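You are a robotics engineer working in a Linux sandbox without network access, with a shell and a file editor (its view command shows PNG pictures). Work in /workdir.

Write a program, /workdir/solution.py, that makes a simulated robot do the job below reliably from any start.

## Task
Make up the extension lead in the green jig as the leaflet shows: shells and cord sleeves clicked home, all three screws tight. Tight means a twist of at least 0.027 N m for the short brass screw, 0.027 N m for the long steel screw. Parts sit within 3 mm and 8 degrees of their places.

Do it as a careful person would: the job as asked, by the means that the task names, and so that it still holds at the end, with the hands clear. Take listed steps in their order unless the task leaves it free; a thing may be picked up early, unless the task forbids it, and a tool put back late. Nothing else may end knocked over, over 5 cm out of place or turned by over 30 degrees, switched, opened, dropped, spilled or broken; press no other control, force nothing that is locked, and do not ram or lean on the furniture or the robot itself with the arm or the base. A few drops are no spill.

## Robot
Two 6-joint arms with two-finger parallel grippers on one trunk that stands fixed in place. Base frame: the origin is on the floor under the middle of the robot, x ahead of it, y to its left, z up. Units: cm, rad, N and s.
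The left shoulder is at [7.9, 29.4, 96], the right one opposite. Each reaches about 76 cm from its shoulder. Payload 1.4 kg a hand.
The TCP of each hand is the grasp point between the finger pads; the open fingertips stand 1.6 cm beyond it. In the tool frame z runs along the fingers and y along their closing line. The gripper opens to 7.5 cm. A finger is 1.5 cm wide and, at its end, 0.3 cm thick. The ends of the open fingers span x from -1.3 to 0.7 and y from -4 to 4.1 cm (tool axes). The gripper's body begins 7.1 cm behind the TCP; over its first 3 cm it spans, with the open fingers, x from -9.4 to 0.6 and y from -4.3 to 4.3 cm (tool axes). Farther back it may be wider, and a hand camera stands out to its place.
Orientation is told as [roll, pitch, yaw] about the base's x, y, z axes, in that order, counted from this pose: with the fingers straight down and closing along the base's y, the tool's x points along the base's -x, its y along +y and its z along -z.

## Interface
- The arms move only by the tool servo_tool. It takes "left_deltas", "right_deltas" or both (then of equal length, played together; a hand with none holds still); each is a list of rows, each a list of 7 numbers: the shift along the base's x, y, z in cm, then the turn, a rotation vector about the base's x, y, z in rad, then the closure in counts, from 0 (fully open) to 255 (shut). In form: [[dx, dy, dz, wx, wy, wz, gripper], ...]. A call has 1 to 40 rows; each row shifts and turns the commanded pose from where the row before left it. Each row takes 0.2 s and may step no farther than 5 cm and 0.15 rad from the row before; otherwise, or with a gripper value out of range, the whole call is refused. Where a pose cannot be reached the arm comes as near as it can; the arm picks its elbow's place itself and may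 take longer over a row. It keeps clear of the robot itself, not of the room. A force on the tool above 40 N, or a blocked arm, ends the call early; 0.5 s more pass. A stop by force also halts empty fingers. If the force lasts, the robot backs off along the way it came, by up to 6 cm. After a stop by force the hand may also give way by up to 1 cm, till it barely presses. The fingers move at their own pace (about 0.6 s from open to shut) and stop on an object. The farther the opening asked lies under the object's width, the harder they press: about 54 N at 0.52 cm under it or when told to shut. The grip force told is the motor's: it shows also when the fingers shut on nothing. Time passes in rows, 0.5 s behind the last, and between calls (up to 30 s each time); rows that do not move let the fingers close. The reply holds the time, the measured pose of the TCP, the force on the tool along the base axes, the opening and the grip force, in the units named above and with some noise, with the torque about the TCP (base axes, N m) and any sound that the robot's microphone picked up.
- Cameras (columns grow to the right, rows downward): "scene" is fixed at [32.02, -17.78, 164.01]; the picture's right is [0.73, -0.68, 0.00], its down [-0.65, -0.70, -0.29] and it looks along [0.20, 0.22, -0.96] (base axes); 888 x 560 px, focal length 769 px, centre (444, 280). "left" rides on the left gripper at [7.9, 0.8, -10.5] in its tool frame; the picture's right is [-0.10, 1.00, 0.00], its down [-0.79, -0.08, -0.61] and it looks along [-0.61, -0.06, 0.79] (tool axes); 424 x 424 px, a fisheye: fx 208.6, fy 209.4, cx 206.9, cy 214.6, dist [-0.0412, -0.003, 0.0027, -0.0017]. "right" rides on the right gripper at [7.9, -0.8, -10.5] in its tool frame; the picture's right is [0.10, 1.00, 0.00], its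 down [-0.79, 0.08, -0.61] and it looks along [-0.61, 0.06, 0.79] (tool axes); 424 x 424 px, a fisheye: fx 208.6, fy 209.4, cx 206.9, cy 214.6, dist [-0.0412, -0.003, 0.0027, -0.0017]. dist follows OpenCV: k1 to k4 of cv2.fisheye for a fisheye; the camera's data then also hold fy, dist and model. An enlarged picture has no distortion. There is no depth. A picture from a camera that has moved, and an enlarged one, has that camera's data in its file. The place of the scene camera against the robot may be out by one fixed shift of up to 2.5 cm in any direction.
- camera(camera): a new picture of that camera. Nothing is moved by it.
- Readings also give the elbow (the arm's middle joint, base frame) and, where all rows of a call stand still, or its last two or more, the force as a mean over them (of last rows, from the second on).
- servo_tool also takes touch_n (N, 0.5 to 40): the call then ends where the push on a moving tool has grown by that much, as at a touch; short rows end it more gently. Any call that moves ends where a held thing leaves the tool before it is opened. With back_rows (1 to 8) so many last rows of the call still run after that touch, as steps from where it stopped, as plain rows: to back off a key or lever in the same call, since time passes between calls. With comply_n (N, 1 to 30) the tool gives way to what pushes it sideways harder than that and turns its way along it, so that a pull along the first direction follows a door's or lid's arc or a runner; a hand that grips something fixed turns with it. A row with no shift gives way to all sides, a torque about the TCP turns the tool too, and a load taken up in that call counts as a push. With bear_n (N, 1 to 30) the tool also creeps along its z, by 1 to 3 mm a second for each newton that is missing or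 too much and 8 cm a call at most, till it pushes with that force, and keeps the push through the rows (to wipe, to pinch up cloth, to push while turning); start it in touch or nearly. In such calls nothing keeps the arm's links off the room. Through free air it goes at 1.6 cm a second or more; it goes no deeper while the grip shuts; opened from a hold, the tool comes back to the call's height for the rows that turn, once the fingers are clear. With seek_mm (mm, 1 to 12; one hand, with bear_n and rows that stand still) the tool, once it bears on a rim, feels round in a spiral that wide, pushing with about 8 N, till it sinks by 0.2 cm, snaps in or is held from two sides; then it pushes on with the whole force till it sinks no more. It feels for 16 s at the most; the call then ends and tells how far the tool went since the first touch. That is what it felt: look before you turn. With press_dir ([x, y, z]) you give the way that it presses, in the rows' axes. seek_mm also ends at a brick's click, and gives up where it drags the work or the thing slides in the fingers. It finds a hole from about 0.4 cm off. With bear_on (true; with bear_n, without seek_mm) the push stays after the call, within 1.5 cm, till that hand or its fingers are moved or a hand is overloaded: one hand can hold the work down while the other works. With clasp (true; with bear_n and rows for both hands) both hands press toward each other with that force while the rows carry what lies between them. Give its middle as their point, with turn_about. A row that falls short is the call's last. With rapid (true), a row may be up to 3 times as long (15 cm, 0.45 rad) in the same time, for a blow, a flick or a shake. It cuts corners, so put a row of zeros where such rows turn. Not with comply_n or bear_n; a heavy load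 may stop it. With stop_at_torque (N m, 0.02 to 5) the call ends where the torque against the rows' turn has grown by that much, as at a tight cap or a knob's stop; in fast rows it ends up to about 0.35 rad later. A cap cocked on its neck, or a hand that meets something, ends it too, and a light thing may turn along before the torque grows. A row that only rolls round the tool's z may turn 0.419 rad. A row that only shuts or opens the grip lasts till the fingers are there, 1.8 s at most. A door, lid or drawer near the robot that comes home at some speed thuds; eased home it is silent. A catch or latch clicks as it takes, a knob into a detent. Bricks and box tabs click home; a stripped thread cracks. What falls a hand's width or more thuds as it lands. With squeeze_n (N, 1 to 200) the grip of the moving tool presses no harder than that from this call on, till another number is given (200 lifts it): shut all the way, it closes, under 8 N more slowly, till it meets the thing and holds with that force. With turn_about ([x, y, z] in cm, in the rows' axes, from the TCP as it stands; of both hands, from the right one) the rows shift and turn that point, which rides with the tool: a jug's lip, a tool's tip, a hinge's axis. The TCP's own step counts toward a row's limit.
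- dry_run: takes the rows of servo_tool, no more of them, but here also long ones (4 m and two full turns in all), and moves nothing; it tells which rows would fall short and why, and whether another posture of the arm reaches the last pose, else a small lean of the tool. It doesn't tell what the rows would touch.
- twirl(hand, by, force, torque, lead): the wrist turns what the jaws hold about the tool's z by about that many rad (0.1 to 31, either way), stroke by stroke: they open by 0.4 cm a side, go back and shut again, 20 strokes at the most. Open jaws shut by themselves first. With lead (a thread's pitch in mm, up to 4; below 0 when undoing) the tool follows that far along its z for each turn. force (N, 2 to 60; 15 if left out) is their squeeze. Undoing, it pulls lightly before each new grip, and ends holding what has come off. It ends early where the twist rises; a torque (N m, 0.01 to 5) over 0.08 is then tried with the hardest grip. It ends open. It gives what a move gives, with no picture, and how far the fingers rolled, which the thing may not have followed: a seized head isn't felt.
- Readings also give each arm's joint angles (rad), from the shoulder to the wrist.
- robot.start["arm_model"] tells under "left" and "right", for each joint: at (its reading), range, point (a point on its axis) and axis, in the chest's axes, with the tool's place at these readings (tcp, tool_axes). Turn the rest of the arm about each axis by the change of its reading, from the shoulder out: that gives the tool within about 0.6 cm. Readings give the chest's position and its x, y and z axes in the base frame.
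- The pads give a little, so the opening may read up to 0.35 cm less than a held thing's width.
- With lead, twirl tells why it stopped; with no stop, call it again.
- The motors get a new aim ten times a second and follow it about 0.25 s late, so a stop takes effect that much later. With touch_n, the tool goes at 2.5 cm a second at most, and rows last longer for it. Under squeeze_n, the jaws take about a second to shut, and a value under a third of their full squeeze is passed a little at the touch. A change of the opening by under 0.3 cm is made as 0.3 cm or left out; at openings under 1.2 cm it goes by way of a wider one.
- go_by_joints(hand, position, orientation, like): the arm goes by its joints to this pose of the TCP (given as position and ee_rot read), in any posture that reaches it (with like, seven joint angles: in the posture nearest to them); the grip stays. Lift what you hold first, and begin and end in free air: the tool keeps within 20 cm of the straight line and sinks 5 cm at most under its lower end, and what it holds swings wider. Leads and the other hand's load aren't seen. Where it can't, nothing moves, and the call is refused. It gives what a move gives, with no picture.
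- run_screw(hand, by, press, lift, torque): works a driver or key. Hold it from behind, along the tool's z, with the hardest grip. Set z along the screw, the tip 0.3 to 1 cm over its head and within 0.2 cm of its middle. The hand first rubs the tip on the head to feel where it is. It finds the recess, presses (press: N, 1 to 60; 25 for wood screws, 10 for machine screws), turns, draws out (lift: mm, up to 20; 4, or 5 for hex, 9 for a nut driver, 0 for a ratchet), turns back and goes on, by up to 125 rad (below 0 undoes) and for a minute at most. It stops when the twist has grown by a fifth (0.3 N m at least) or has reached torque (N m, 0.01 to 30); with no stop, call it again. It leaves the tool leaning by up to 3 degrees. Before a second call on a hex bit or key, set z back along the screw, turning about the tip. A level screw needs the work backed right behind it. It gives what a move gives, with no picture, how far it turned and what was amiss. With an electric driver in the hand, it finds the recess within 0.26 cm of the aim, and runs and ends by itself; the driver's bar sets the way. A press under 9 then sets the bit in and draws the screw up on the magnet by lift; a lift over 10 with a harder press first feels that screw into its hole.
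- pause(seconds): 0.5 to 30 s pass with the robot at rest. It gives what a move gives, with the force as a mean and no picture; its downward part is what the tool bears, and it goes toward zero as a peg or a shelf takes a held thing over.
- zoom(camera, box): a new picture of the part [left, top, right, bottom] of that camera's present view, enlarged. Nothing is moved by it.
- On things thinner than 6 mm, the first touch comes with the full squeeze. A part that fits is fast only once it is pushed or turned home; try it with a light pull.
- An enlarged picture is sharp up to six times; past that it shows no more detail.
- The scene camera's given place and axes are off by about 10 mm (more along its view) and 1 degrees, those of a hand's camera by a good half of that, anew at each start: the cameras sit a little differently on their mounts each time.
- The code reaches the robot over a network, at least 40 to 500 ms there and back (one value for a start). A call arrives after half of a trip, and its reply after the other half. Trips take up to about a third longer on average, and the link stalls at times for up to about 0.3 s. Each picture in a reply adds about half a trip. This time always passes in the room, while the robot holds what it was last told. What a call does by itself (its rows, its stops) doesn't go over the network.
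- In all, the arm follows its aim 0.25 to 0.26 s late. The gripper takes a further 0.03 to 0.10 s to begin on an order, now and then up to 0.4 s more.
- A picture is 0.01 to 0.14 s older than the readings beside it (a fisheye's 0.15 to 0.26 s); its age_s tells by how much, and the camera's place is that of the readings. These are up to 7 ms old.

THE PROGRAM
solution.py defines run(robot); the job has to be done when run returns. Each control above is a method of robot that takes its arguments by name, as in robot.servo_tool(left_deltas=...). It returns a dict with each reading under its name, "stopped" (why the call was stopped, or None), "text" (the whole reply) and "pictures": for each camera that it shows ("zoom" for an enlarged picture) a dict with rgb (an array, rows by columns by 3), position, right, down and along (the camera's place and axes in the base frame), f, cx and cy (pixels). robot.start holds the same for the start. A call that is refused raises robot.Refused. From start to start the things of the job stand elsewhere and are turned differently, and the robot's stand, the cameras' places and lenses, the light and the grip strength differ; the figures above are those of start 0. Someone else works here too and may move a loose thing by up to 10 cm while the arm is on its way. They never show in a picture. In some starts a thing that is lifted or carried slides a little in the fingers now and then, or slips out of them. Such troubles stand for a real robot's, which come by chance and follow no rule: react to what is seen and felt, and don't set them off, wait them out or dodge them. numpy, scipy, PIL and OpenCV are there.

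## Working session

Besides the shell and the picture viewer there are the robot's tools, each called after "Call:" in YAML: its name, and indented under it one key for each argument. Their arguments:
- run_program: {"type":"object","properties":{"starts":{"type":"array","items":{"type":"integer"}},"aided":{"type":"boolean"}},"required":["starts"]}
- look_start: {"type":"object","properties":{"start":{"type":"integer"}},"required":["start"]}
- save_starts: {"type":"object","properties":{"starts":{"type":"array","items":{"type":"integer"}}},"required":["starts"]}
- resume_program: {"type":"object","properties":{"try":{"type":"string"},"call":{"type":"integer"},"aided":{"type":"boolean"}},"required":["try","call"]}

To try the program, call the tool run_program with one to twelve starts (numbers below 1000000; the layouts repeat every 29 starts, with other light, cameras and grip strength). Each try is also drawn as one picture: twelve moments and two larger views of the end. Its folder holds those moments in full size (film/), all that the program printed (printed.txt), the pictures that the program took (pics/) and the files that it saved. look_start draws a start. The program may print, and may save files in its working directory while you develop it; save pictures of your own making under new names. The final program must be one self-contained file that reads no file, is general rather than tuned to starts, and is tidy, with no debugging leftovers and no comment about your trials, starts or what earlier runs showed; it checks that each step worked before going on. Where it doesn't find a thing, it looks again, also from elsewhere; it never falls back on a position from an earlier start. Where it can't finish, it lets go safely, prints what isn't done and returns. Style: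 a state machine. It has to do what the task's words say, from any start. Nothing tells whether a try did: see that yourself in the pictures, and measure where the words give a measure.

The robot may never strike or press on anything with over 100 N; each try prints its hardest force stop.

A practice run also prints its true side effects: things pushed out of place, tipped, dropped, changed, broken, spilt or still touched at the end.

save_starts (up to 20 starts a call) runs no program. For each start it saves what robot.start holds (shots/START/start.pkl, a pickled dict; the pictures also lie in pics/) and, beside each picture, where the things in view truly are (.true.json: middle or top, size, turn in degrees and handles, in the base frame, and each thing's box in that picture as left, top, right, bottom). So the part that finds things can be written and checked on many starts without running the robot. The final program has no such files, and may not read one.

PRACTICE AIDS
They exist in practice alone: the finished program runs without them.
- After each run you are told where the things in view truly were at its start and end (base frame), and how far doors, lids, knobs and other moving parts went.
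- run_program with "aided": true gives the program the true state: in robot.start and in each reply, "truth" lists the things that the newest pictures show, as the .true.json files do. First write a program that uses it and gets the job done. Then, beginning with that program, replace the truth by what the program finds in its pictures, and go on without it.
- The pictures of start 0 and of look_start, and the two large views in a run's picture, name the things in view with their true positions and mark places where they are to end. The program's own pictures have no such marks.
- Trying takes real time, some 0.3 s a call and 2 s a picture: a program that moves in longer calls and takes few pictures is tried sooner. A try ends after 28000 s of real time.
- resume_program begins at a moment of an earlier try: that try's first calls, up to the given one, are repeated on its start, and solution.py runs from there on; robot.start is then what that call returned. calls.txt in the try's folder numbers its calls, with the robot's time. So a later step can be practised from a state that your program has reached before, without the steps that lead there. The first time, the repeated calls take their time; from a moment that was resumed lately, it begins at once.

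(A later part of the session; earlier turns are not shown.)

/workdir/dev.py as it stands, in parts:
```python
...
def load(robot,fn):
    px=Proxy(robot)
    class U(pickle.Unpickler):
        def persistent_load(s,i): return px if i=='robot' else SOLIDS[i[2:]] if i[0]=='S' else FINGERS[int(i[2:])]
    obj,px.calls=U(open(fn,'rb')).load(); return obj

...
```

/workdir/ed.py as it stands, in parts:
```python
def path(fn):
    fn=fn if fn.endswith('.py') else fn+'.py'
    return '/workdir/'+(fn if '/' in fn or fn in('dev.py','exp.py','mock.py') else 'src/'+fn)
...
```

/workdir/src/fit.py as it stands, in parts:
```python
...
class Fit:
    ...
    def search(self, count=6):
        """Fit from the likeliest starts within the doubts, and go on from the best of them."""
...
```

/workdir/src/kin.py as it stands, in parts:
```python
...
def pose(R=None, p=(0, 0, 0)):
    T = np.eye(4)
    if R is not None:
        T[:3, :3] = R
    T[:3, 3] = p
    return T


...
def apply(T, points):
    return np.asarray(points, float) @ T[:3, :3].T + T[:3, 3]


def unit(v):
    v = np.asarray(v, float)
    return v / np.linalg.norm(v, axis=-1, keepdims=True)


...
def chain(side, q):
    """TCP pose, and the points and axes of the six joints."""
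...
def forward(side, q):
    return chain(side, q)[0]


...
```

```bash
cd /workdir; cat > t9.py <<'E'
import sys,pickle,re; sys.path.insert(0,'src')
from kin import *
from scipy.optimize import least_squares
o=pickle.load(open('runs/057_start0/sc.pkl','rb')); S=[]; FREE=[]
for ql,wl,wr,qs,t in o:
    m=re.search(r'\(row (\d+): the arm would meet the other arm; short by ([\d.]+) cm',t)
    if m and int(m[1])>1 and t.split('short: row ')[1].startswith(m[1]):
        k=int(m[1])-1; d=np.linalg.norm(forward('right',qs[k])[:3,3]-forward('right',qs[k-1])[:3,3])
        S.append((chain('left',ql),chain('right',qs[k]+(qs[k-1]-qs[k])*min(1,float(m[2])/d)),wl,wr))
    elif t.startswith('every'): FREE+=[(chain('left',ql),chain('right',q),wl,wr) for q in qs[[25,32,39]]]
names='fore p4 p5 neck rail railL railz cam camx camz tip gus gusx gusz elbow'.split()
def balls(c,w,p):
    T,P,_=c; fore,p4,p5,neck,rail,L,zr,cam,cx,cz,tip,gus,gx,gz,elb=p
    h=w/2
    loc=[(-4.4,0,-13),*[(-4.4,y*L,zr) for y in (-1,-.5,0,.5,1)],(cx,0,cz),(cx/2-1.5,0,cz-1.5),*[(0,s*h,.6) for s in(1,-1)],*[(-1,s*h,-2) for s in(1,-1)],*[(gx,s*(h+.5),gz) for s in(1,-1)],*[(-1,s*(h+.5),gz) for s in(1,-1)]]
    return np.vstack([np.linspace(P[2],P[3],7),(P[3]+P[4])/2,P[4],apply(T,np.array(loc))]),np.r_[elb,[fore]*5,p4,(p4+p5)/2,p5,neck,[rail]*5,cam,cam,tip,tip,[tip+.8]*2,gus,gus,gus-.5,gus-.5]
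def clr(s,p,idx=False):
    (a,ra),(b,rb)=balls(s[0],s[2],p),balls(s[1],s[3],p); D=np.linalg.norm(a[:,None]-b,axis=2)-ra[:,None]-rb
    return np.unravel_index(D.argmin(),D.shape) if idx else D.min()
def res(p): return np.r_[[clr(s,p) for s in S],[min(0,clr(s,p)) for s in FREE],0.1*(p-p0)]
p0=np.array([4.5,4.5,4.5,4,3,6,-9.5,3,7.9,-11,1,2.5,-6,-5,5.])
f=least_squares(res,p0,loss='soft_l1',f_scale=1,diff_step=1e-2,max_nfev=25); p=f.x
print(len(S),dict(zip(names,p.round(1)))); r=res(p)[:len(S)]; print(np.percentile(r,[0,1,5,25,50,75,95,99,100]).round(1))
import collections; print(collections.Counter(i for s,x in zip(S,r) if x>1.2 for i in clr(s,p,1)).most_common(8))
def links(c): T,P,_=c; k=[P[2],P[3],P[4],apply(T,(-4.4,0,-9))]; return np.vstack([np.linspace(a,b,5) for a,b in zip(k[:-1],k[1:])])
print('old',np.percentile([np.linalg.norm(links(s[0])[:,None]-links(s[1]),axis=2).min() for s in S],[0,5,25,50,75,95,100]).round(1))
print(clr((chain('left',np.array([.15,1.056,1.103,.887,.949,-1.433])),chain('right',np.array([.932,.754,1.147,.632,2.121-np.pi/2,.628])),4.5,7.5),p))
E
sed -n '/^def read_joints/,/^def read_pose/p' src/kin.py; time python3 t9.py
```

```text
def read_joints(side, reply):
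    a, s = reply[side + "_joint angles"], -SIDES[side]
    return np.array([s * a[0], a[1], a[3], a[4], -s * (a[5] - np.pi / 2), -s * a[6]])


def read_pose(side, reply):
491 {'fore': np.float64(3.6), 'p4': np.float64(6.0), 'p5': np.float64(3.0), 'neck': np.float64(0.8), 'rail': np.float64(1.1), 'railL': np.float64(9.2), 'railz': np.float64(-14.8), 'cam': np.float64(0.8), 'camx': np.float64(12.1), 'camz': np.float64(-11.8), 'tip': np.float64(0.8), 'gus': np.float64(2.0), 'gusx': np.float64(-9.7), 'gusz': np.float64(-8.6), 'elbow': np.float64(5.0)}
[-4.4 -2.7 -1.7 -0.7  0.1  1.   2.7  3.9  4.5]
[(np.int64(21), 45), (np.int64(6), 36), (np.int64(14), 27), (np.int64(22), 21), (np.int64(17), 15), (np.int64(23), 14), (np.int64(19), 13), (np.int64(15), 9)]
old [ 4.9  8.1 11.  12.5 14.4 16.8 21.7]
8.952715836307451
real	0m59.793s
user	1m1.844s
sys	0m0.056s
```

```bash
cd /workdir; cat > t9.py <<'E'
import os; os.environ['OMP_NUM_THREADS']='1'
import sys,pickle,re; sys.path.insert(0,'src')
from kin import *
from scipy.optimize import least_squares
o=pickle.load(open('runs/057_start0/sc.pkl','rb')); S=[]; FREE=[]
for ql,wl,wr,qs,t in o:
    m=re.search(r'\(row (\d+): the arm would meet the other arm; short by ([\d.]+) cm',t)
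    if m and int(m[1])>1 and t.split('short: row ')[1].startswith(m[1]):
        k=int(m[1])-1; d=np.linalg.norm(forward('right',qs[k])[:3,3]-forward('right',qs[k-1])[:3,3])
        S.append((ql,qs[k]+(qs[k-1]-qs[k])*min(1,float(m[2])/d),wl,wr)); FREE.append((ql,qs[max(0,k-5)],wl,wr))
    elif t.startswith('every'): FREE+=[(ql,q,wl,wr) for q in qs[[30,39]]]
S.append((np.array([-.15,1.056,1.103,.887,.949-np.pi/2,-1.433]),np.array([.932,.754,1.147,.632,-(2.121-np.pi/2),-.628]),4.5,7.5))
def frames(side,q):
    T,P,A=chain(side,q); z=unit(P[3]-P[2]); z4=unit(P[4]-P[3])
    return [pose(np.c_[np.cross(A[1],z),A[1],z],P[3]),pose(np.c_[np.cross(A[1],z4),A[1],z4],P[4]),T]
A=S+FREE; FL=np.array([frames('left',s[0]) for s in A]); FR=np.array([frames('right',s[1]) for s in A]); WL=np.array([s[2] for s in A]); WR=np.array([s[3] for s in A])
# frame, x,y,z,r, mirrored, rides with finger
B=[(0,0,0,-20,4.5,0,0),(0,0,0,-13,4.5,0,0),(0,0,0,-6,4.5,0,0),(0,0,1,0,4.5,1,0),(1,0,0,0,3.5,0,0),(1,-3,0,0,3.5,0,0),(1,3,0,0,3.5,0,0),(2,-4.4,0,-12,3.5,0,0),
   (2,-4.4,4,-9.5,3,1,0),(2,-4.4,7,-9.5,2,1,0),(2,-8,3,-8.5,2.5,1,0),(2,0,3,-8.5,2,1,0),(2,8.5,0,-11.5,2.5,0,0),(2,3,0,-12,2,0,0),(2,0,.2,.6,1,1,1),(2,-1.3,.4,-2,1.8,1,1),(2,-6,1,-5.3,2.5,1,1),(2,-1.5,1,-5,2.2,1,1)]
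B=np.array(B,float); p0=B[:,1:5].ravel(); idx=np.r_[np.arange(len(B)),np.where(B[:,5]>0)[0]]; sg=np.r_[np.ones(len(B)),-np.ones(int(B[:,5].sum()))]
def balls(F,W,p):
    b=p.reshape(-1,4)[idx]; loc=np.tile(b[:,:3],(len(F),1,1)); loc[:,:,1]=(loc[:,:,1]+B[idx,6]*W[:,None]/2)*sg
    G=F[:,B[idx,0].astype(int)]; return np.einsum('nkij,nkj->nki',G[...,:3,:3],loc)+G[...,:3,3],b[:,3],G[...,:3,:3]
def both(p):
    (a,ra,Ra),(b,rb,Rb)=balls(FL,WL,p),balls(FR,WR,p); V=a[:,:,None]-b[:,None]; N=np.linalg.norm(V,axis=3); D=(N-ra[:,None]-rb).reshape(len(a),-1)
    k=D.argmin(1); i,j=np.unravel_index(k,N.shape[1:]); n=np.arange(len(a)); d=D[n,k]; u=V[n,i,j]/N[n,i,j,None]
    J=np.zeros((len(a),len(B),4))
    for s,m,R in((1,i,Ra),(-1,j,Rb)):
        g=s*np.einsum('ni,nij->nj',u,R[n,m]); g[:,1]*=sg[m]; np.add.at(J,(n,idx[m]),np.c_[g,-np.ones(len(a))])
    on=(n<len(S))|(d<0.3); d=np.where(n<len(S),d,d-0.3)
    return np.r_[d*on,.25*(p-p0)],np.vstack([J.reshape(len(a),-1)*on[:,None],.25*np.eye(len(p))]),idx[i],idx[j]
f=least_squares(lambda p:both(p)[0],p0,lambda p:both(p)[1],loss='soft_l1',f_scale=1,max_nfev=80); p=f.x
r,_,i,j=both(p); print(np.percentile(r[:len(S)],[0,1,5,25,50,75,95,99,100]).round(1),r[len(S)-1],i[len(S)-1],j[len(S)-1])
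for k,b in enumerate(p.reshape(-1,4)): print(k,B[k,[0,5,6]],b.round(1),(i[:len(S)]==k).sum()+(j[:len(S)]==k).sum())
E
time python3 t9.py
```

```text
[-1.6 -1.  -0.7 -0.3  0.   0.3  0.8  1.3  3.2] 3.215773039966746 2 16
0 [0. 0. 0.] [  1.9   0.8 -18.5   3.2] 4
1 [0. 0. 0.] [ -1.7   0.5 -12.6   3.9] 7
2 [0. 0. 0.] [-0.5 -0.2 -5.4  3.8] 17
3 [0. 1. 0.] [0.2 1.1 0.3 4.3] 88
4 [1. 0. 0.] [-3.   0.5 -3.4  4. ] 37
5 [1. 0. 0.] [-6.8 -0.1 -0.5  3.7] 303
6 [1. 0. 0.] [-0.1 -0.3  0.9  3.5] 61
7 [2. 0. 0.] [ -4.3   0.3 -14.2   2.2] 8
8 [2. 1. 0.] [-4.3  4.6 -9.3  0.2] 25
9 [2. 1. 0.] [-8.3  7.2 -6.9 -0.1] 58
10 [2. 1. 0.] [-17.1   4.2 -12.   -2.5] 12
11 [2. 1. 0.] [ 2.7 12.4 -8.1 -2.8] 9
12 [2. 0. 0.] [  8.5   0.2 -11.8   0.8] 38
13 [2. 0. 0.] [  2.4   0.5 -12.    0.8] 11
14 [2. 1. 1.] [ 0.1 -0.1  0.6  1. ] 98
15 [2. 1. 1.] [-3.4  0.9 -2.1  0.5] 45
16 [2. 1. 1.] [-9.1  1.6 -5.5  0.6] 100
17 [2. 1. 1.] [ 0.2  2.8 -5.7  0.5] 63
real	0m12.363s
user	0m10.143s
sys	0m2.203s
```

```bash
cd /workdir; cat >> t9.py <<'E'
def balls2(side,q,width):
    T,P,axes=chain(side,q)
    rider=[(x,s*(y+width/2),z,r) for s in(1,-1) for x,y,z,r in((0,0,.6,1),(-3,.7,-2.1,.8),(-9,2,-6.3,1),(-4.4,2,-6,1),(0,2,-6,1))]
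    tool=np.array([(-4.4,0,-13,2.8),(-4.4,0,-9,4),(8.5,0,-11.8,1.2),(2.4,0,-12,1.2)]+rider)
    pts=np.vstack([np.linspace(P[2],P[3],7),P[4]+np.outer((0,3.4,6.8),axes[4])*SG,apply(T,tool[:,:3])])
    return pts,np.r_[[4.6]*6,5,[3.9]*3,tool[:,3]]
for SG in (1,-1):
    def c(s):
        (a,ra),(b,rb)=balls2('left',s[0],s[2]),balls2('right',s[1],s[3]); D=np.linalg.norm(a[:,None]-b,axis=2)-ra[:,None]-rb; return D.min(),np.unravel_index(D.argmin(),D.shape)
    r=np.array([c(s)[0] for s in S]); print(SG,np.percentile(r,[0,1,5,25,50,75,95,99,100]).round(1),c(S[-1]))
E
python3 t9.py | tail -2
```

```text
1 [-4.2 -3.8 -2.6 -0.9 -0.4  0.1  0.7  1.1  1.8] (np.float64(1.750027091365129), (np.int64(4), np.int64(16)))
-1 [-4.2 -3.8 -2.6 -0.6  0.3  2.   4.5  5.9  6.1] (np.float64(1.750027091365129), (np.int64(4), np.int64(16)))
```

```bash
cd /workdir; cat src/detect.py
```

```text
from plan import *

# ---------------------------------------------------------------- finding loose parts in a picture

METALS = {"rail": "brass", "prong": "brass", "brass screw": "brass", "steel screw": "steel"}
EVIDENCE = {"rail": 35, "prong": 32, "brass screw": 16, "steel screw": 14}
PAD = 110


def disc(radius):
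    return cv2.getStructuringElement(cv2.MORPH_ELLIPSE, (2 * int(radius) + 1,) * 2)


def silhouette(shot, bodies):
    mask = np.zeros(shot.rgb.shape[:2], np.uint8)
    back = inv(shot.camera.world)
    for corners in (apply(body.world, piece) for body in bodies for piece in body.solid.pieces):
        if apply(back, corners)[:, 2].min() > 1:
            cv2.fillConvexPoly(mask, cv2.convexHull(np.round(shot.project(corners) * 4).astype(np.int32)), 1, shift=2)
    return mask


def bins(normals):
    return np.round(np.arctan2(normals[:, 1], normals[:, 0]) / np.pi * 8).astype(int) % 8


def strange_edges(shot, outlined, covered):
    """At half size, for each of eight directions: the edges of the picture that no known thing accounts for."""
    gx, gy = (cv2.Sobel(shot.image, cv2.CV_32F, *d, ksize=3) / 8 for d in ((1, 0), (0, 1)))
    xx, xy, yy = (cv2.GaussianBlur((a * b).sum(2), (0, 0), 1.0) for a, b in ((gx, gx), (gx, gy), (gy, gy)))
    total = xx + yy + 2 * EDGE_CONTRAST ** 2
    known = np.zeros((8, *total.shape), np.uint8)
    for body in outlined:
        e = Edges(shot, body, outlined + covered, 3000)
        u, v = np.round(e.pixels).astype(int).T
        for k in (-1, 0, 1):
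            known[(bins(e.normals) + k) % 8, v, u] = 1
    hidden, maps = cv2.dilate(silhouette(shot, covered), disc(3)), []
    for k, angle in enumerate(np.arange(8) * np.pi / 4):
        match = np.maximum((xx - yy) * np.cos(angle) + 2 * xy * np.sin(angle), 0) / total
        match = np.where(cv2.dilate(known[k], disc(3)) | hidden, 0.03, match ** 2).astype(np.float32)
        maps.append(np.sqrt(cv2.GaussianBlur(match, (0, 0), 2.0)[::2, ::2]))
    return maps


def tint(shot, metal, point, covered):
    """At half size, from 0 to 1: how much the things near the point have that metal's colour."""
    red, yellow = np.moveaxis(chroma(cv2.GaussianBlur(shot.image, (0, 0), 0.8)[::2, ::2]) - shot.wood, 2, 0)
    if metal == "brass":
        plane = np.minimum(yellow - red - 0.02, 1.5 * yellow) / 0.13
    else:
        scale = shot.f / np.linalg.norm(point - shot.camera.world[:3, 3]) / 2
        thin = cv2.morphologyEx(red, cv2.MORPH_BLACKHAT, disc(0.7 * scale))
        plane = np.minimum(np.minimum(thin - 0.025, 0.03 - red), -0.05 - yellow) / 0.07
    return np.where(cv2.dilate(silhouette(shot, covered), disc(2))[::2, ::2], 0, np.tanh(np.maximum(plane, 0))).astype(np.float32)


def core(solid):
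    """Steps from the solid's middle along its length, with weights: positive inside it, negative just past its ends."""
    half = np.eye(3)[np.argmax(solid.high - solid.low)] * (solid.high - solid.middle)
    shares = np.r_[np.linspace(-0.85, 0.85, 12), np.outer(1 + np.array([0.3, 0.6]) / half.max(), (1, -1)).ravel()]
    return np.outer(shares, half), np.where(np.abs(shares) < 1, 1 / 12, -0.17)


def template(shot, solid, T, count=70):
    """Points of the solid's picture about its middle's, each with a map's number and a weight: edges, then inside and outside."""
    eye = apply(inv(T), shot.camera.world[:3, 3])
    index = solid.facing(eye)
    index = index[np.linspace(0, len(index) - 1, min(len(index), 2 * count)).astype(int)]
    index = index[~solid.hides(eye, solid.points[index])]
    points, middle = apply(T, solid.points[index]), shot.project(apply(T, solid.middle))
    pixels = shot.project(points)
    t = shot.project(points + 0.01 * solid.tangents[index] @ T[:3, :3].T) - pixels
    weights = np.linalg.norm(t, axis=1) * solid.weights[index]
    ray = eye - solid.points[index]
    weights *= np.where(((ray * solid.n1[index]).sum(1) > 0) == ((ray * solid.n2[index]).sum(1) > 0), 0.4, 1)
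    steps, signs = core(solid)
    return [(pixels - middle, bins(np.c_[-t[:, 1], t[:, 0]]), weights / weights.sum()),
            (shot.project(apply(T, solid.middle + steps)) - middle, np.full(len(steps), 8), signs)]


def matches(shot, maps, kind, tile, span, count):
    """The best few (score, pixel of the middle, rotation) for a kind of part within a span (cm) of the tile's middle."""
    solid = SOLIDS[kind]
    corners = shot.project(tile + box(-span, span, -span, span, 0, 0)) / 2
    low, high = (np.clip(c, 0, len(maps[0])).astype(int) for c in (corners.min(0), corners.max(0)))
    maps = np.pad(maps, ((0, 0), (PAD, PAD), (PAD, PAD)), constant_values=0.15)
    steps = int(2 * np.pi * solid.radius / 0.3)
    best, which, tried = np.zeros((high - low)[::-1], np.float32), np.zeros((high - low)[::-1], int), []
    if not best.size:
        return []

    def summed(offsets, numbers, weights):
        score = np.zeros_like(best)
        for (u, v), k, w in zip(np.clip(np.round(offsets / 2), -PAD, PAD).astype(int) + low + PAD, numbers, weights):
            cv2.scaleAdd(maps[k, v:v + best.shape[0], u:u + best.shape[1]], w, score, score)
        return score

    for R, yaw in product(rests(kind), np.arange(steps) * 2 * np.pi / steps):
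        edges, inside = template(shot, solid, pose(rz(yaw), tile) @ lying(kind, R))
        score = summed(*edges) * (np.maximum(summed(*inside), 0) + 0.05 if kind in METALS else 1)
        which[score > best] = len(tried)
        np.maximum(best, score, out=best)
        tried.append(rz(yaw) @ R)
    peaks = np.argwhere(best >= cv2.dilate(best, np.ones((13, 13), np.uint8)))
    peaks = sorted(map(tuple, peaks), key=lambda p: -best[p])[:count]
    return [(float(best[p]), 2.0 * (low + p[::-1]), tried[which[p]]) for p in peaks]


def metal_share(shot, part, screens):
    """How much of the part's picture has the colour of its metal."""
    if part.kind not in METALS:
        return 1.0
    inside = cv2.erode(silhouette(shot, [part]), disc(2))[::2, ::2] > 0
    return tint(shot, METALS[part.kind], part.middle, screens)[inside].mean() if inside.any() else 0.0


def unlike(kind, turns):
    """Those of the turns that differ for a part of this kind."""
    return [A for k, A in enumerate(turns) if not any(np.allclose(A, B @ S[:3, :3]) for B in turns[:k] for S in likenesses(kind))]


def propped_guesses(kind, R, point, shots, screens):
    """The ways in which a metal part could lie along the line in space that has its colour in all the pictures."""
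    solid, random = SOLIDS[kind], np.random.default_rng(0)
    planes = [cv2.GaussianBlur(tint(shot, METALS[kind], point, screens), (0, 0), 3) for shot in shots]
    steps, weights = core(solid)
    mean, spread = np.r_[point, R @ unit(steps[0])], np.array([0.5, 0.5, 0.5, 0.25, 0.25, 0.4])
    for _ in range(8):
        lines = mean + spread * random.normal(size=(1500, 6))
        points = lines[:, None, :3] + (steps @ unit(steps[0]))[:, None] * unit(lines[:, None, 3:])
        score = sum(shot.sample(shot.project(points) / 2, plane) @ weights for shot, plane in zip(shots, planes))
        best = lines[np.argsort(-score)[:80]]
        best[:, 3:] = unit(best[:, 3:])
        mean, spread = best.mean(0), best.std(0)
    frame = rz(np.arctan2(mean[4], mean[3])) @ ry(-np.arcsin(unit(mean[3:])[2]))
    along = np.eye(3) if steps[0, 0] else ry(np.pi / 2)
    turns = [frame @ rz(flip) @ rx(roll) @ along for flip, roll in product((0, np.pi), np.arange(8) * np.pi / 4)]
    return [Part(kind, pose(turn, mean[:3] - turn @ solid.middle)).doubt((0.15, 0.12, 0.12, 0.25, 0.1, 0.1), pose(frame, mean[:3]))
            for turn in unlike(kind, turns)]


class Detecting(Planner):
    def resting(self, kind, R, point, ray, height):
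        """A part, turned like that, on the line of sight through the point, with the doubt that the ground there leaves."""
        solid = SOLIDS[kind]
        rest = lying(kind, R)
        under = apply(rest, solid.outline[::len(solid.outline) // 60]) * (1.1, 1.1, 0)
        lift, low, high = apply(rest, solid.middle)[2], 0.0, 0.0
        for _ in range(3):
            middle = point + ray * ((low + high) / 2 + lift - point[2]) / ray[2]
            levels = height(middle + under)
            low, high = levels.min(), levels.max()
        part = Part(kind, shift(*middle - (0, 0, lift)) @ rest)
        step = 0.4 * (high - low)
        tilt = 0.03 + min(step / solid.radius, 0.25)
        part.doubt((0.2, 0.2, 0.04, tilt, tilt, 0.05 + 0.1 / solid.radius), pose(None, middle))
        return part.doubt((0, 0, step, 0, 0, 0), pose(rot(np.cross(UP, -ray)), middle))

    def clues(self, kind, shots):
        """Guesses (rotation, point, line of sight) at where a part of that kind lies, the likeliest first."""
        found, height = [], self.heights()
        for tile, shot in shots:
            covered = [b for b in self.parts if b.parent is None or b.parent.solid in SOLIDS.values()] + shot.hands
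            plane = tint(shot, METALS.get(kind), tile, covered)
            if kind not in METALS or cv2.blur(plane, (4, 4)).max() > 0.4:
                maps = strange_edges(shot, [self.board, self.jig], covered) + [plane]
                for score, pixel, R in matches(shot, maps, kind, tile, TILE / 2 + 0.3, 3):
                    ray = unit(shot.rays(pixel))
                    point = self.resting(kind, R, shot.on_level(pixel, 0), ray, height).middle
                    if point[1] > TABLE_EDGE - 0.5 and score > (0.12 if kind in METALS else 0.33):
                        found.append((score, R, point, ray))
        self.note("clues", kind, [(int(100 * c[0]), *map(int, c[2][:2])) for c in sorted(found, key=lambda clue: -clue[0])[:6]])
        return [clue[1:] for clue in sorted(found, key=lambda clue: -clue[0])]

    def close_ups(self, part):
        """Pictures of a part's place from near by: from above, and from two other sides."""
        rays, point = [], part.middle
        points = apply(part.world, part.solid.outline[::len(part.solid.outline) // 20]) + 0.15 * UP
        for _ in range(3):
            views = [(*self.vantage(arm, point, 16 + part.solid.radius, rays, points=points), arm) for arm in self.arms.values() if arm.held is None]
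            _, T, arm = min(views, key=lambda view: view[0] + 0.3 * (np.abs(view[2].q - PARKED).max() < 0.1))
            if T is None:
                return
            arm.grip(OPEN)
            self.go(arm, T)
            self.look(arm, np.clip(point, (-35, -9, 0), (35, 9, 0)), 9)
            rays.append(unit(point - arm.camera.world[:3, 3]))
            yield self.still(arm, point, part.solid.radius + 1.4)

    def best_pose(self, guesses, shots):
        """The evidence for the best of the guessed parts, and that part, fitted to the pictures."""
        cameras = [shot.camera for shot in shots[1:]]

        def views(part):
            return [(shot, [part], self.obstacles(self.room, self.jig_slab) + shot.hands) for shot in shots]

        tried = []
        for part in guesses:
            whole = Fit(views(part), [part] + cameras)
            fit = Fit(views(part)[:1], [part]).search(3).keep()
            tried.append((fit.evidence() - 0.4 * fit.u @ fit.u, part, whole))
        best = []
        for _, part, whole in sorted(tried, key=lambda t: -t[0])[:4]:
            for view in views(part)[1:]:
                part.cov = part.cov * 3
                Fit([view], [part, view[0].camera]).search(3).keep()
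            whole.adopt().solve((2.5, 1.6, 1.0))
            best.append((whole.evidence() - 0.4 * whole.u @ whole.u, part, whole, whole.u))
            whole.undo()
            for camera, root in zip(cameras, whole.roots[1:]):
                camera.cov = root @ root.T
        evidence, part, whole, u = max(best, key=lambda t: t[0])
        whole.set(u)
        self.note("examined", self.arms["left"], whole, [int(t[0]) for t in best])
        T = part.T
        whole.undo()
        part.T = T
        part.doubt((0.08, 0.08, 0.06, 0.05, 0.05, 0.03), pose(None, part.middle), anew=True)
        return evidence / len(shots), part

    def level_guesses(self, kind, R, point, ray):
        """The ways in which a part could lie level at a clue, along the line that the clue's rotation gives it."""
        height = self.heights()
        yaw = next(np.arctan2(*(R @ rest.T)[1::-1, 0]) for rest in rests(kind) if (R @ rest.T)[2, 2] > 0.999)
        return [self.resting(kind, turn, point, ray, height)
                for turn in unlike(kind, [rz(yaw + flip) @ rest for rest, flip in product(rests(kind), (0, np.pi))])]

    def recognise(self, kind, clue, shots):
        """The part, level or propped up, if the close pictures bear out the clue; else None."""
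        screens = self.obstacles(self.room, self.jig_slab, self.board, self.jig)
        found = [(0, None)]
        for propped in (False, True)[:1 + (kind in METALS)]:
            guesses = propped_guesses(kind, *clue[:2], shots, screens) if propped else self.level_guesses(kind, *clue)
            evidence, part = self.best_pose(guesses, shots)
            colour = np.mean([metal_share(shot, part, screens) for shot in shots])
            self.note("found", kind, evidence, colour, twist(part.T))
            if colour > 0.3:
                found.append((evidence / EVIDENCE.get(kind, 50), part))
            if colour < 0.1 or found[-1][0] > 0.7:
                break
        evidence, part = max(found, key=lambda f: f[0])
        return part if evidence > 0.35 else None

    def examine(self, kind, clue):
        shots = list(self.close_ups(self.level_guesses(kind, *clue)[0]))
        self.note("closeups", kind, clue, shots)
        return self.recognise(kind, clue, shots) if len(shots) > 1 else None

    def locate(self, kind, shots, count=1):
        """Add up to that many parts of the kind to the known ones, by the clues in the pictures."""
        found, tried = [], []
        for R, point, ray in self.clues(kind, shots):
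            if len(found) == count or len(tried) > count + 5:
                break
            if all(np.linalg.norm(point - old) > 0.8 for old in tried) and all(b.solid.distance(apply(inv(b.T), [point]))[0] > 0.35 for b in found):
                tried.append(point)
                part = self.examine(kind, (R, point, ray))
                if part is not None:
                    found.append(part)
                    self.parts.append(part)
        return found
```

```bash
cd /workdir; grep -n "links" src/*.py; grep -n "def doubt" -A16 src/fit.py; grep -n "def attach" -A8 src/fit.py; cat mock.py | head -70; cat t6.py
```

```text
src/arm.py:157:    def links(self, q):
src/cell.py:257:        """How far the middle of the arm's links is from the other arm's, in that posture."""
src/cell.py:259:        return np.linalg.norm(arm.links(q)[:, None] - other.links(other.q), axis=2).min()
src/cell.py:313:        links = arm.links(arm.joints_for(T))
src/cell.py:321:            if np.linalg.norm(other.links(q)[:, None] - links, axis=2).min() < 16:
src/passing.py:44:            links = [arm.links(arm.joints_for(T)) for arm, T in poses[::2]]
src/passing.py:45:            return np.linalg.norm(links[0][:, None] - links[1], axis=2).min() > 11 and (cost, P)
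162:    def doubt(self, spread, frame=None, anew=False):
163-        """Widen the doubt by these spreads (cm, rad) along the axes of a frame on the board."""
164-        A = np.diag(spread) if frame is None else adjoint(inv(self.world) @ frame) * spread
165-        self.cov = A @ A.T + (0 if anew else self.cov)
166-        return self
167-
168-    @property
169-    def middle(self):
170-        return apply(self.world, self.solid.middle)
171-
172-    def attach(self, parent):
173-        self.T = self.world if parent is None else inv(parent.world) @ self.world
174-        self.parent = parent
175-
176-
177-class Shot:
178-    """An undistorted picture, taken by a camera body (x right, y down, z ahead)."""
172:    def attach(self, parent):
173-        self.T = self.world if parent is None else inv(parent.world) @ self.world
174-        self.parent = parent
175-
176-
177-class Shot:
178-    """An undistorted picture, taken by a camera body (x right, y down, z ahead)."""
179-
180-    def __init__(self, picture, camera):
"""a perfect kinematic stand-in for the robot, to catch slips in the code before a real try"""
from exp import *
class Mock:
    Refused=ValueError
    def __init__(s,start,cell=None):
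        s.start=start; s.cell=cell; s.t=0
        s.T={k:(cell.arms[k].command if cell else read_pose(k,start)) for k in SIDES}; s.w={k:7.5 for k in SIDES}
    def reply(s):
        r=dict(time_s=s.t,stopped=None,text='heard: snap, snap')
        for k,T in s.T.items():
            a=Rotation.from_matrix(T[:3,:3]@DOWN.T).as_euler('xyz')
            r.update({k+'_position':T[:3,3].copy(),k+'_ee_rot':a,k+'_grip_width':s.w[k],k+'_grip_force':20.*(s.w[k]<1),k+'_ft_force':np.zeros(3),k+'_torque':np.zeros(3)})
        return r
    def servo_tool(s,left_deltas=(),right_deltas=(),**o):
        for k,rows in (('left',left_deltas),('right',right_deltas)):
            assert len(rows)<=40
            for r in rows:
                assert np.linalg.norm(r[:3])<=5 and np.linalg.norm(r[3:6])<=.15 and 0<=r[6]<=255,r
                s.T[k]=pose(rot(r[3:6])@s.T[k][:3,:3],s.T[k][:3,3]+r[:3]); s.w[k]=7.5*(1-r[6]/255); s.t+=.2
            if rows and s.w[k]==0: s.w[k]=s.width(k)
        s.t+=1; return s.reply()
    def width(s,k):
        arm=s.cell.arms[k]
        if arm.held is not None: return arm.shut_width
        T=arm.pose_at(inverse(k,s.T[k]))
        for w in np.arange(arm.width,0,-.03):
            if gap(arm.solids(T,w)[:2],s.cell.parts,.1)<-.03: return w
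        return 0.
    def zoom(s,camera,box):
        C=s.T[camera]@s.cell.arms[camera].told_mount if camera!='scene' else np.eye(4)
        return dict(text='',pictures=dict(zoom=dict(rgb=np.zeros((424,424,3),np.uint8),f=600,cx=212,cy=212,position=C[:3,3],right=C[:3,0],down=C[:3,1],along=C[:3,2])))
class Good:
    u=np.zeros(1)
    def share(s,*a): return .7
    def lengths(s,*a): return 700,1000
    def evidence(s,*a): return 30
    def keep(s): return s
    def undo(s): pass
def mock(run,name):
    import dev,exp
    run=glob.glob('/workdir/runs/*'+run+'*')[-1]; os.chdir('/workdir/runs_off'); m=Mock.__new__(Mock); m.start=pickle.load(open('/workdir/shots/0/start.pkl','rb'))
    cell=load(m,run+'/cp_%s.pkl'%name); cell.__class__=TOP; m.__init__(m.start,cell); Cell.fit=lambda s,*a,**k:Good(); exp.resume=lambda *a:cell; exp.snap=lambda *a,**k:0
    return cell
if __name__=='__main__':
    import re; src=open('/workdir/solution.py').read(); run,name=re.search(r"resume\(robot,'(\w+)','(\w+)'\)",src).groups()
    mock(run,name); g={}; exec(src,g); g['run'](None); print(open('log.txt').read()[-int(sys.argv[1]):] if len(sys.argv)>1 else 'ok')
# kinematic dry run of the whole job from a 'located' checkpoint
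from mock import *
run=sys.argv[1]; old=mock(run,'located'); cell=Job.__new__(Job); cell.__dict__.update(old.__dict__); old.robot.r.cell=cell
for a in cell.arms.values(): a.clicks=0
cell.todo,cell.seated,cell.tight=list(LEAFLET),[],[]; cell.part=cell.route=cell.how=None; cell.troubles=0; cell.state=State.NEXT
cell.run()
print(os.popen("grep -E '==|PICK|PUT|route|step|trouble' log.txt | grep -vE '== (CHECK|NEXT|ROUTE|SEAT)' | cut -c1-150").read())
```

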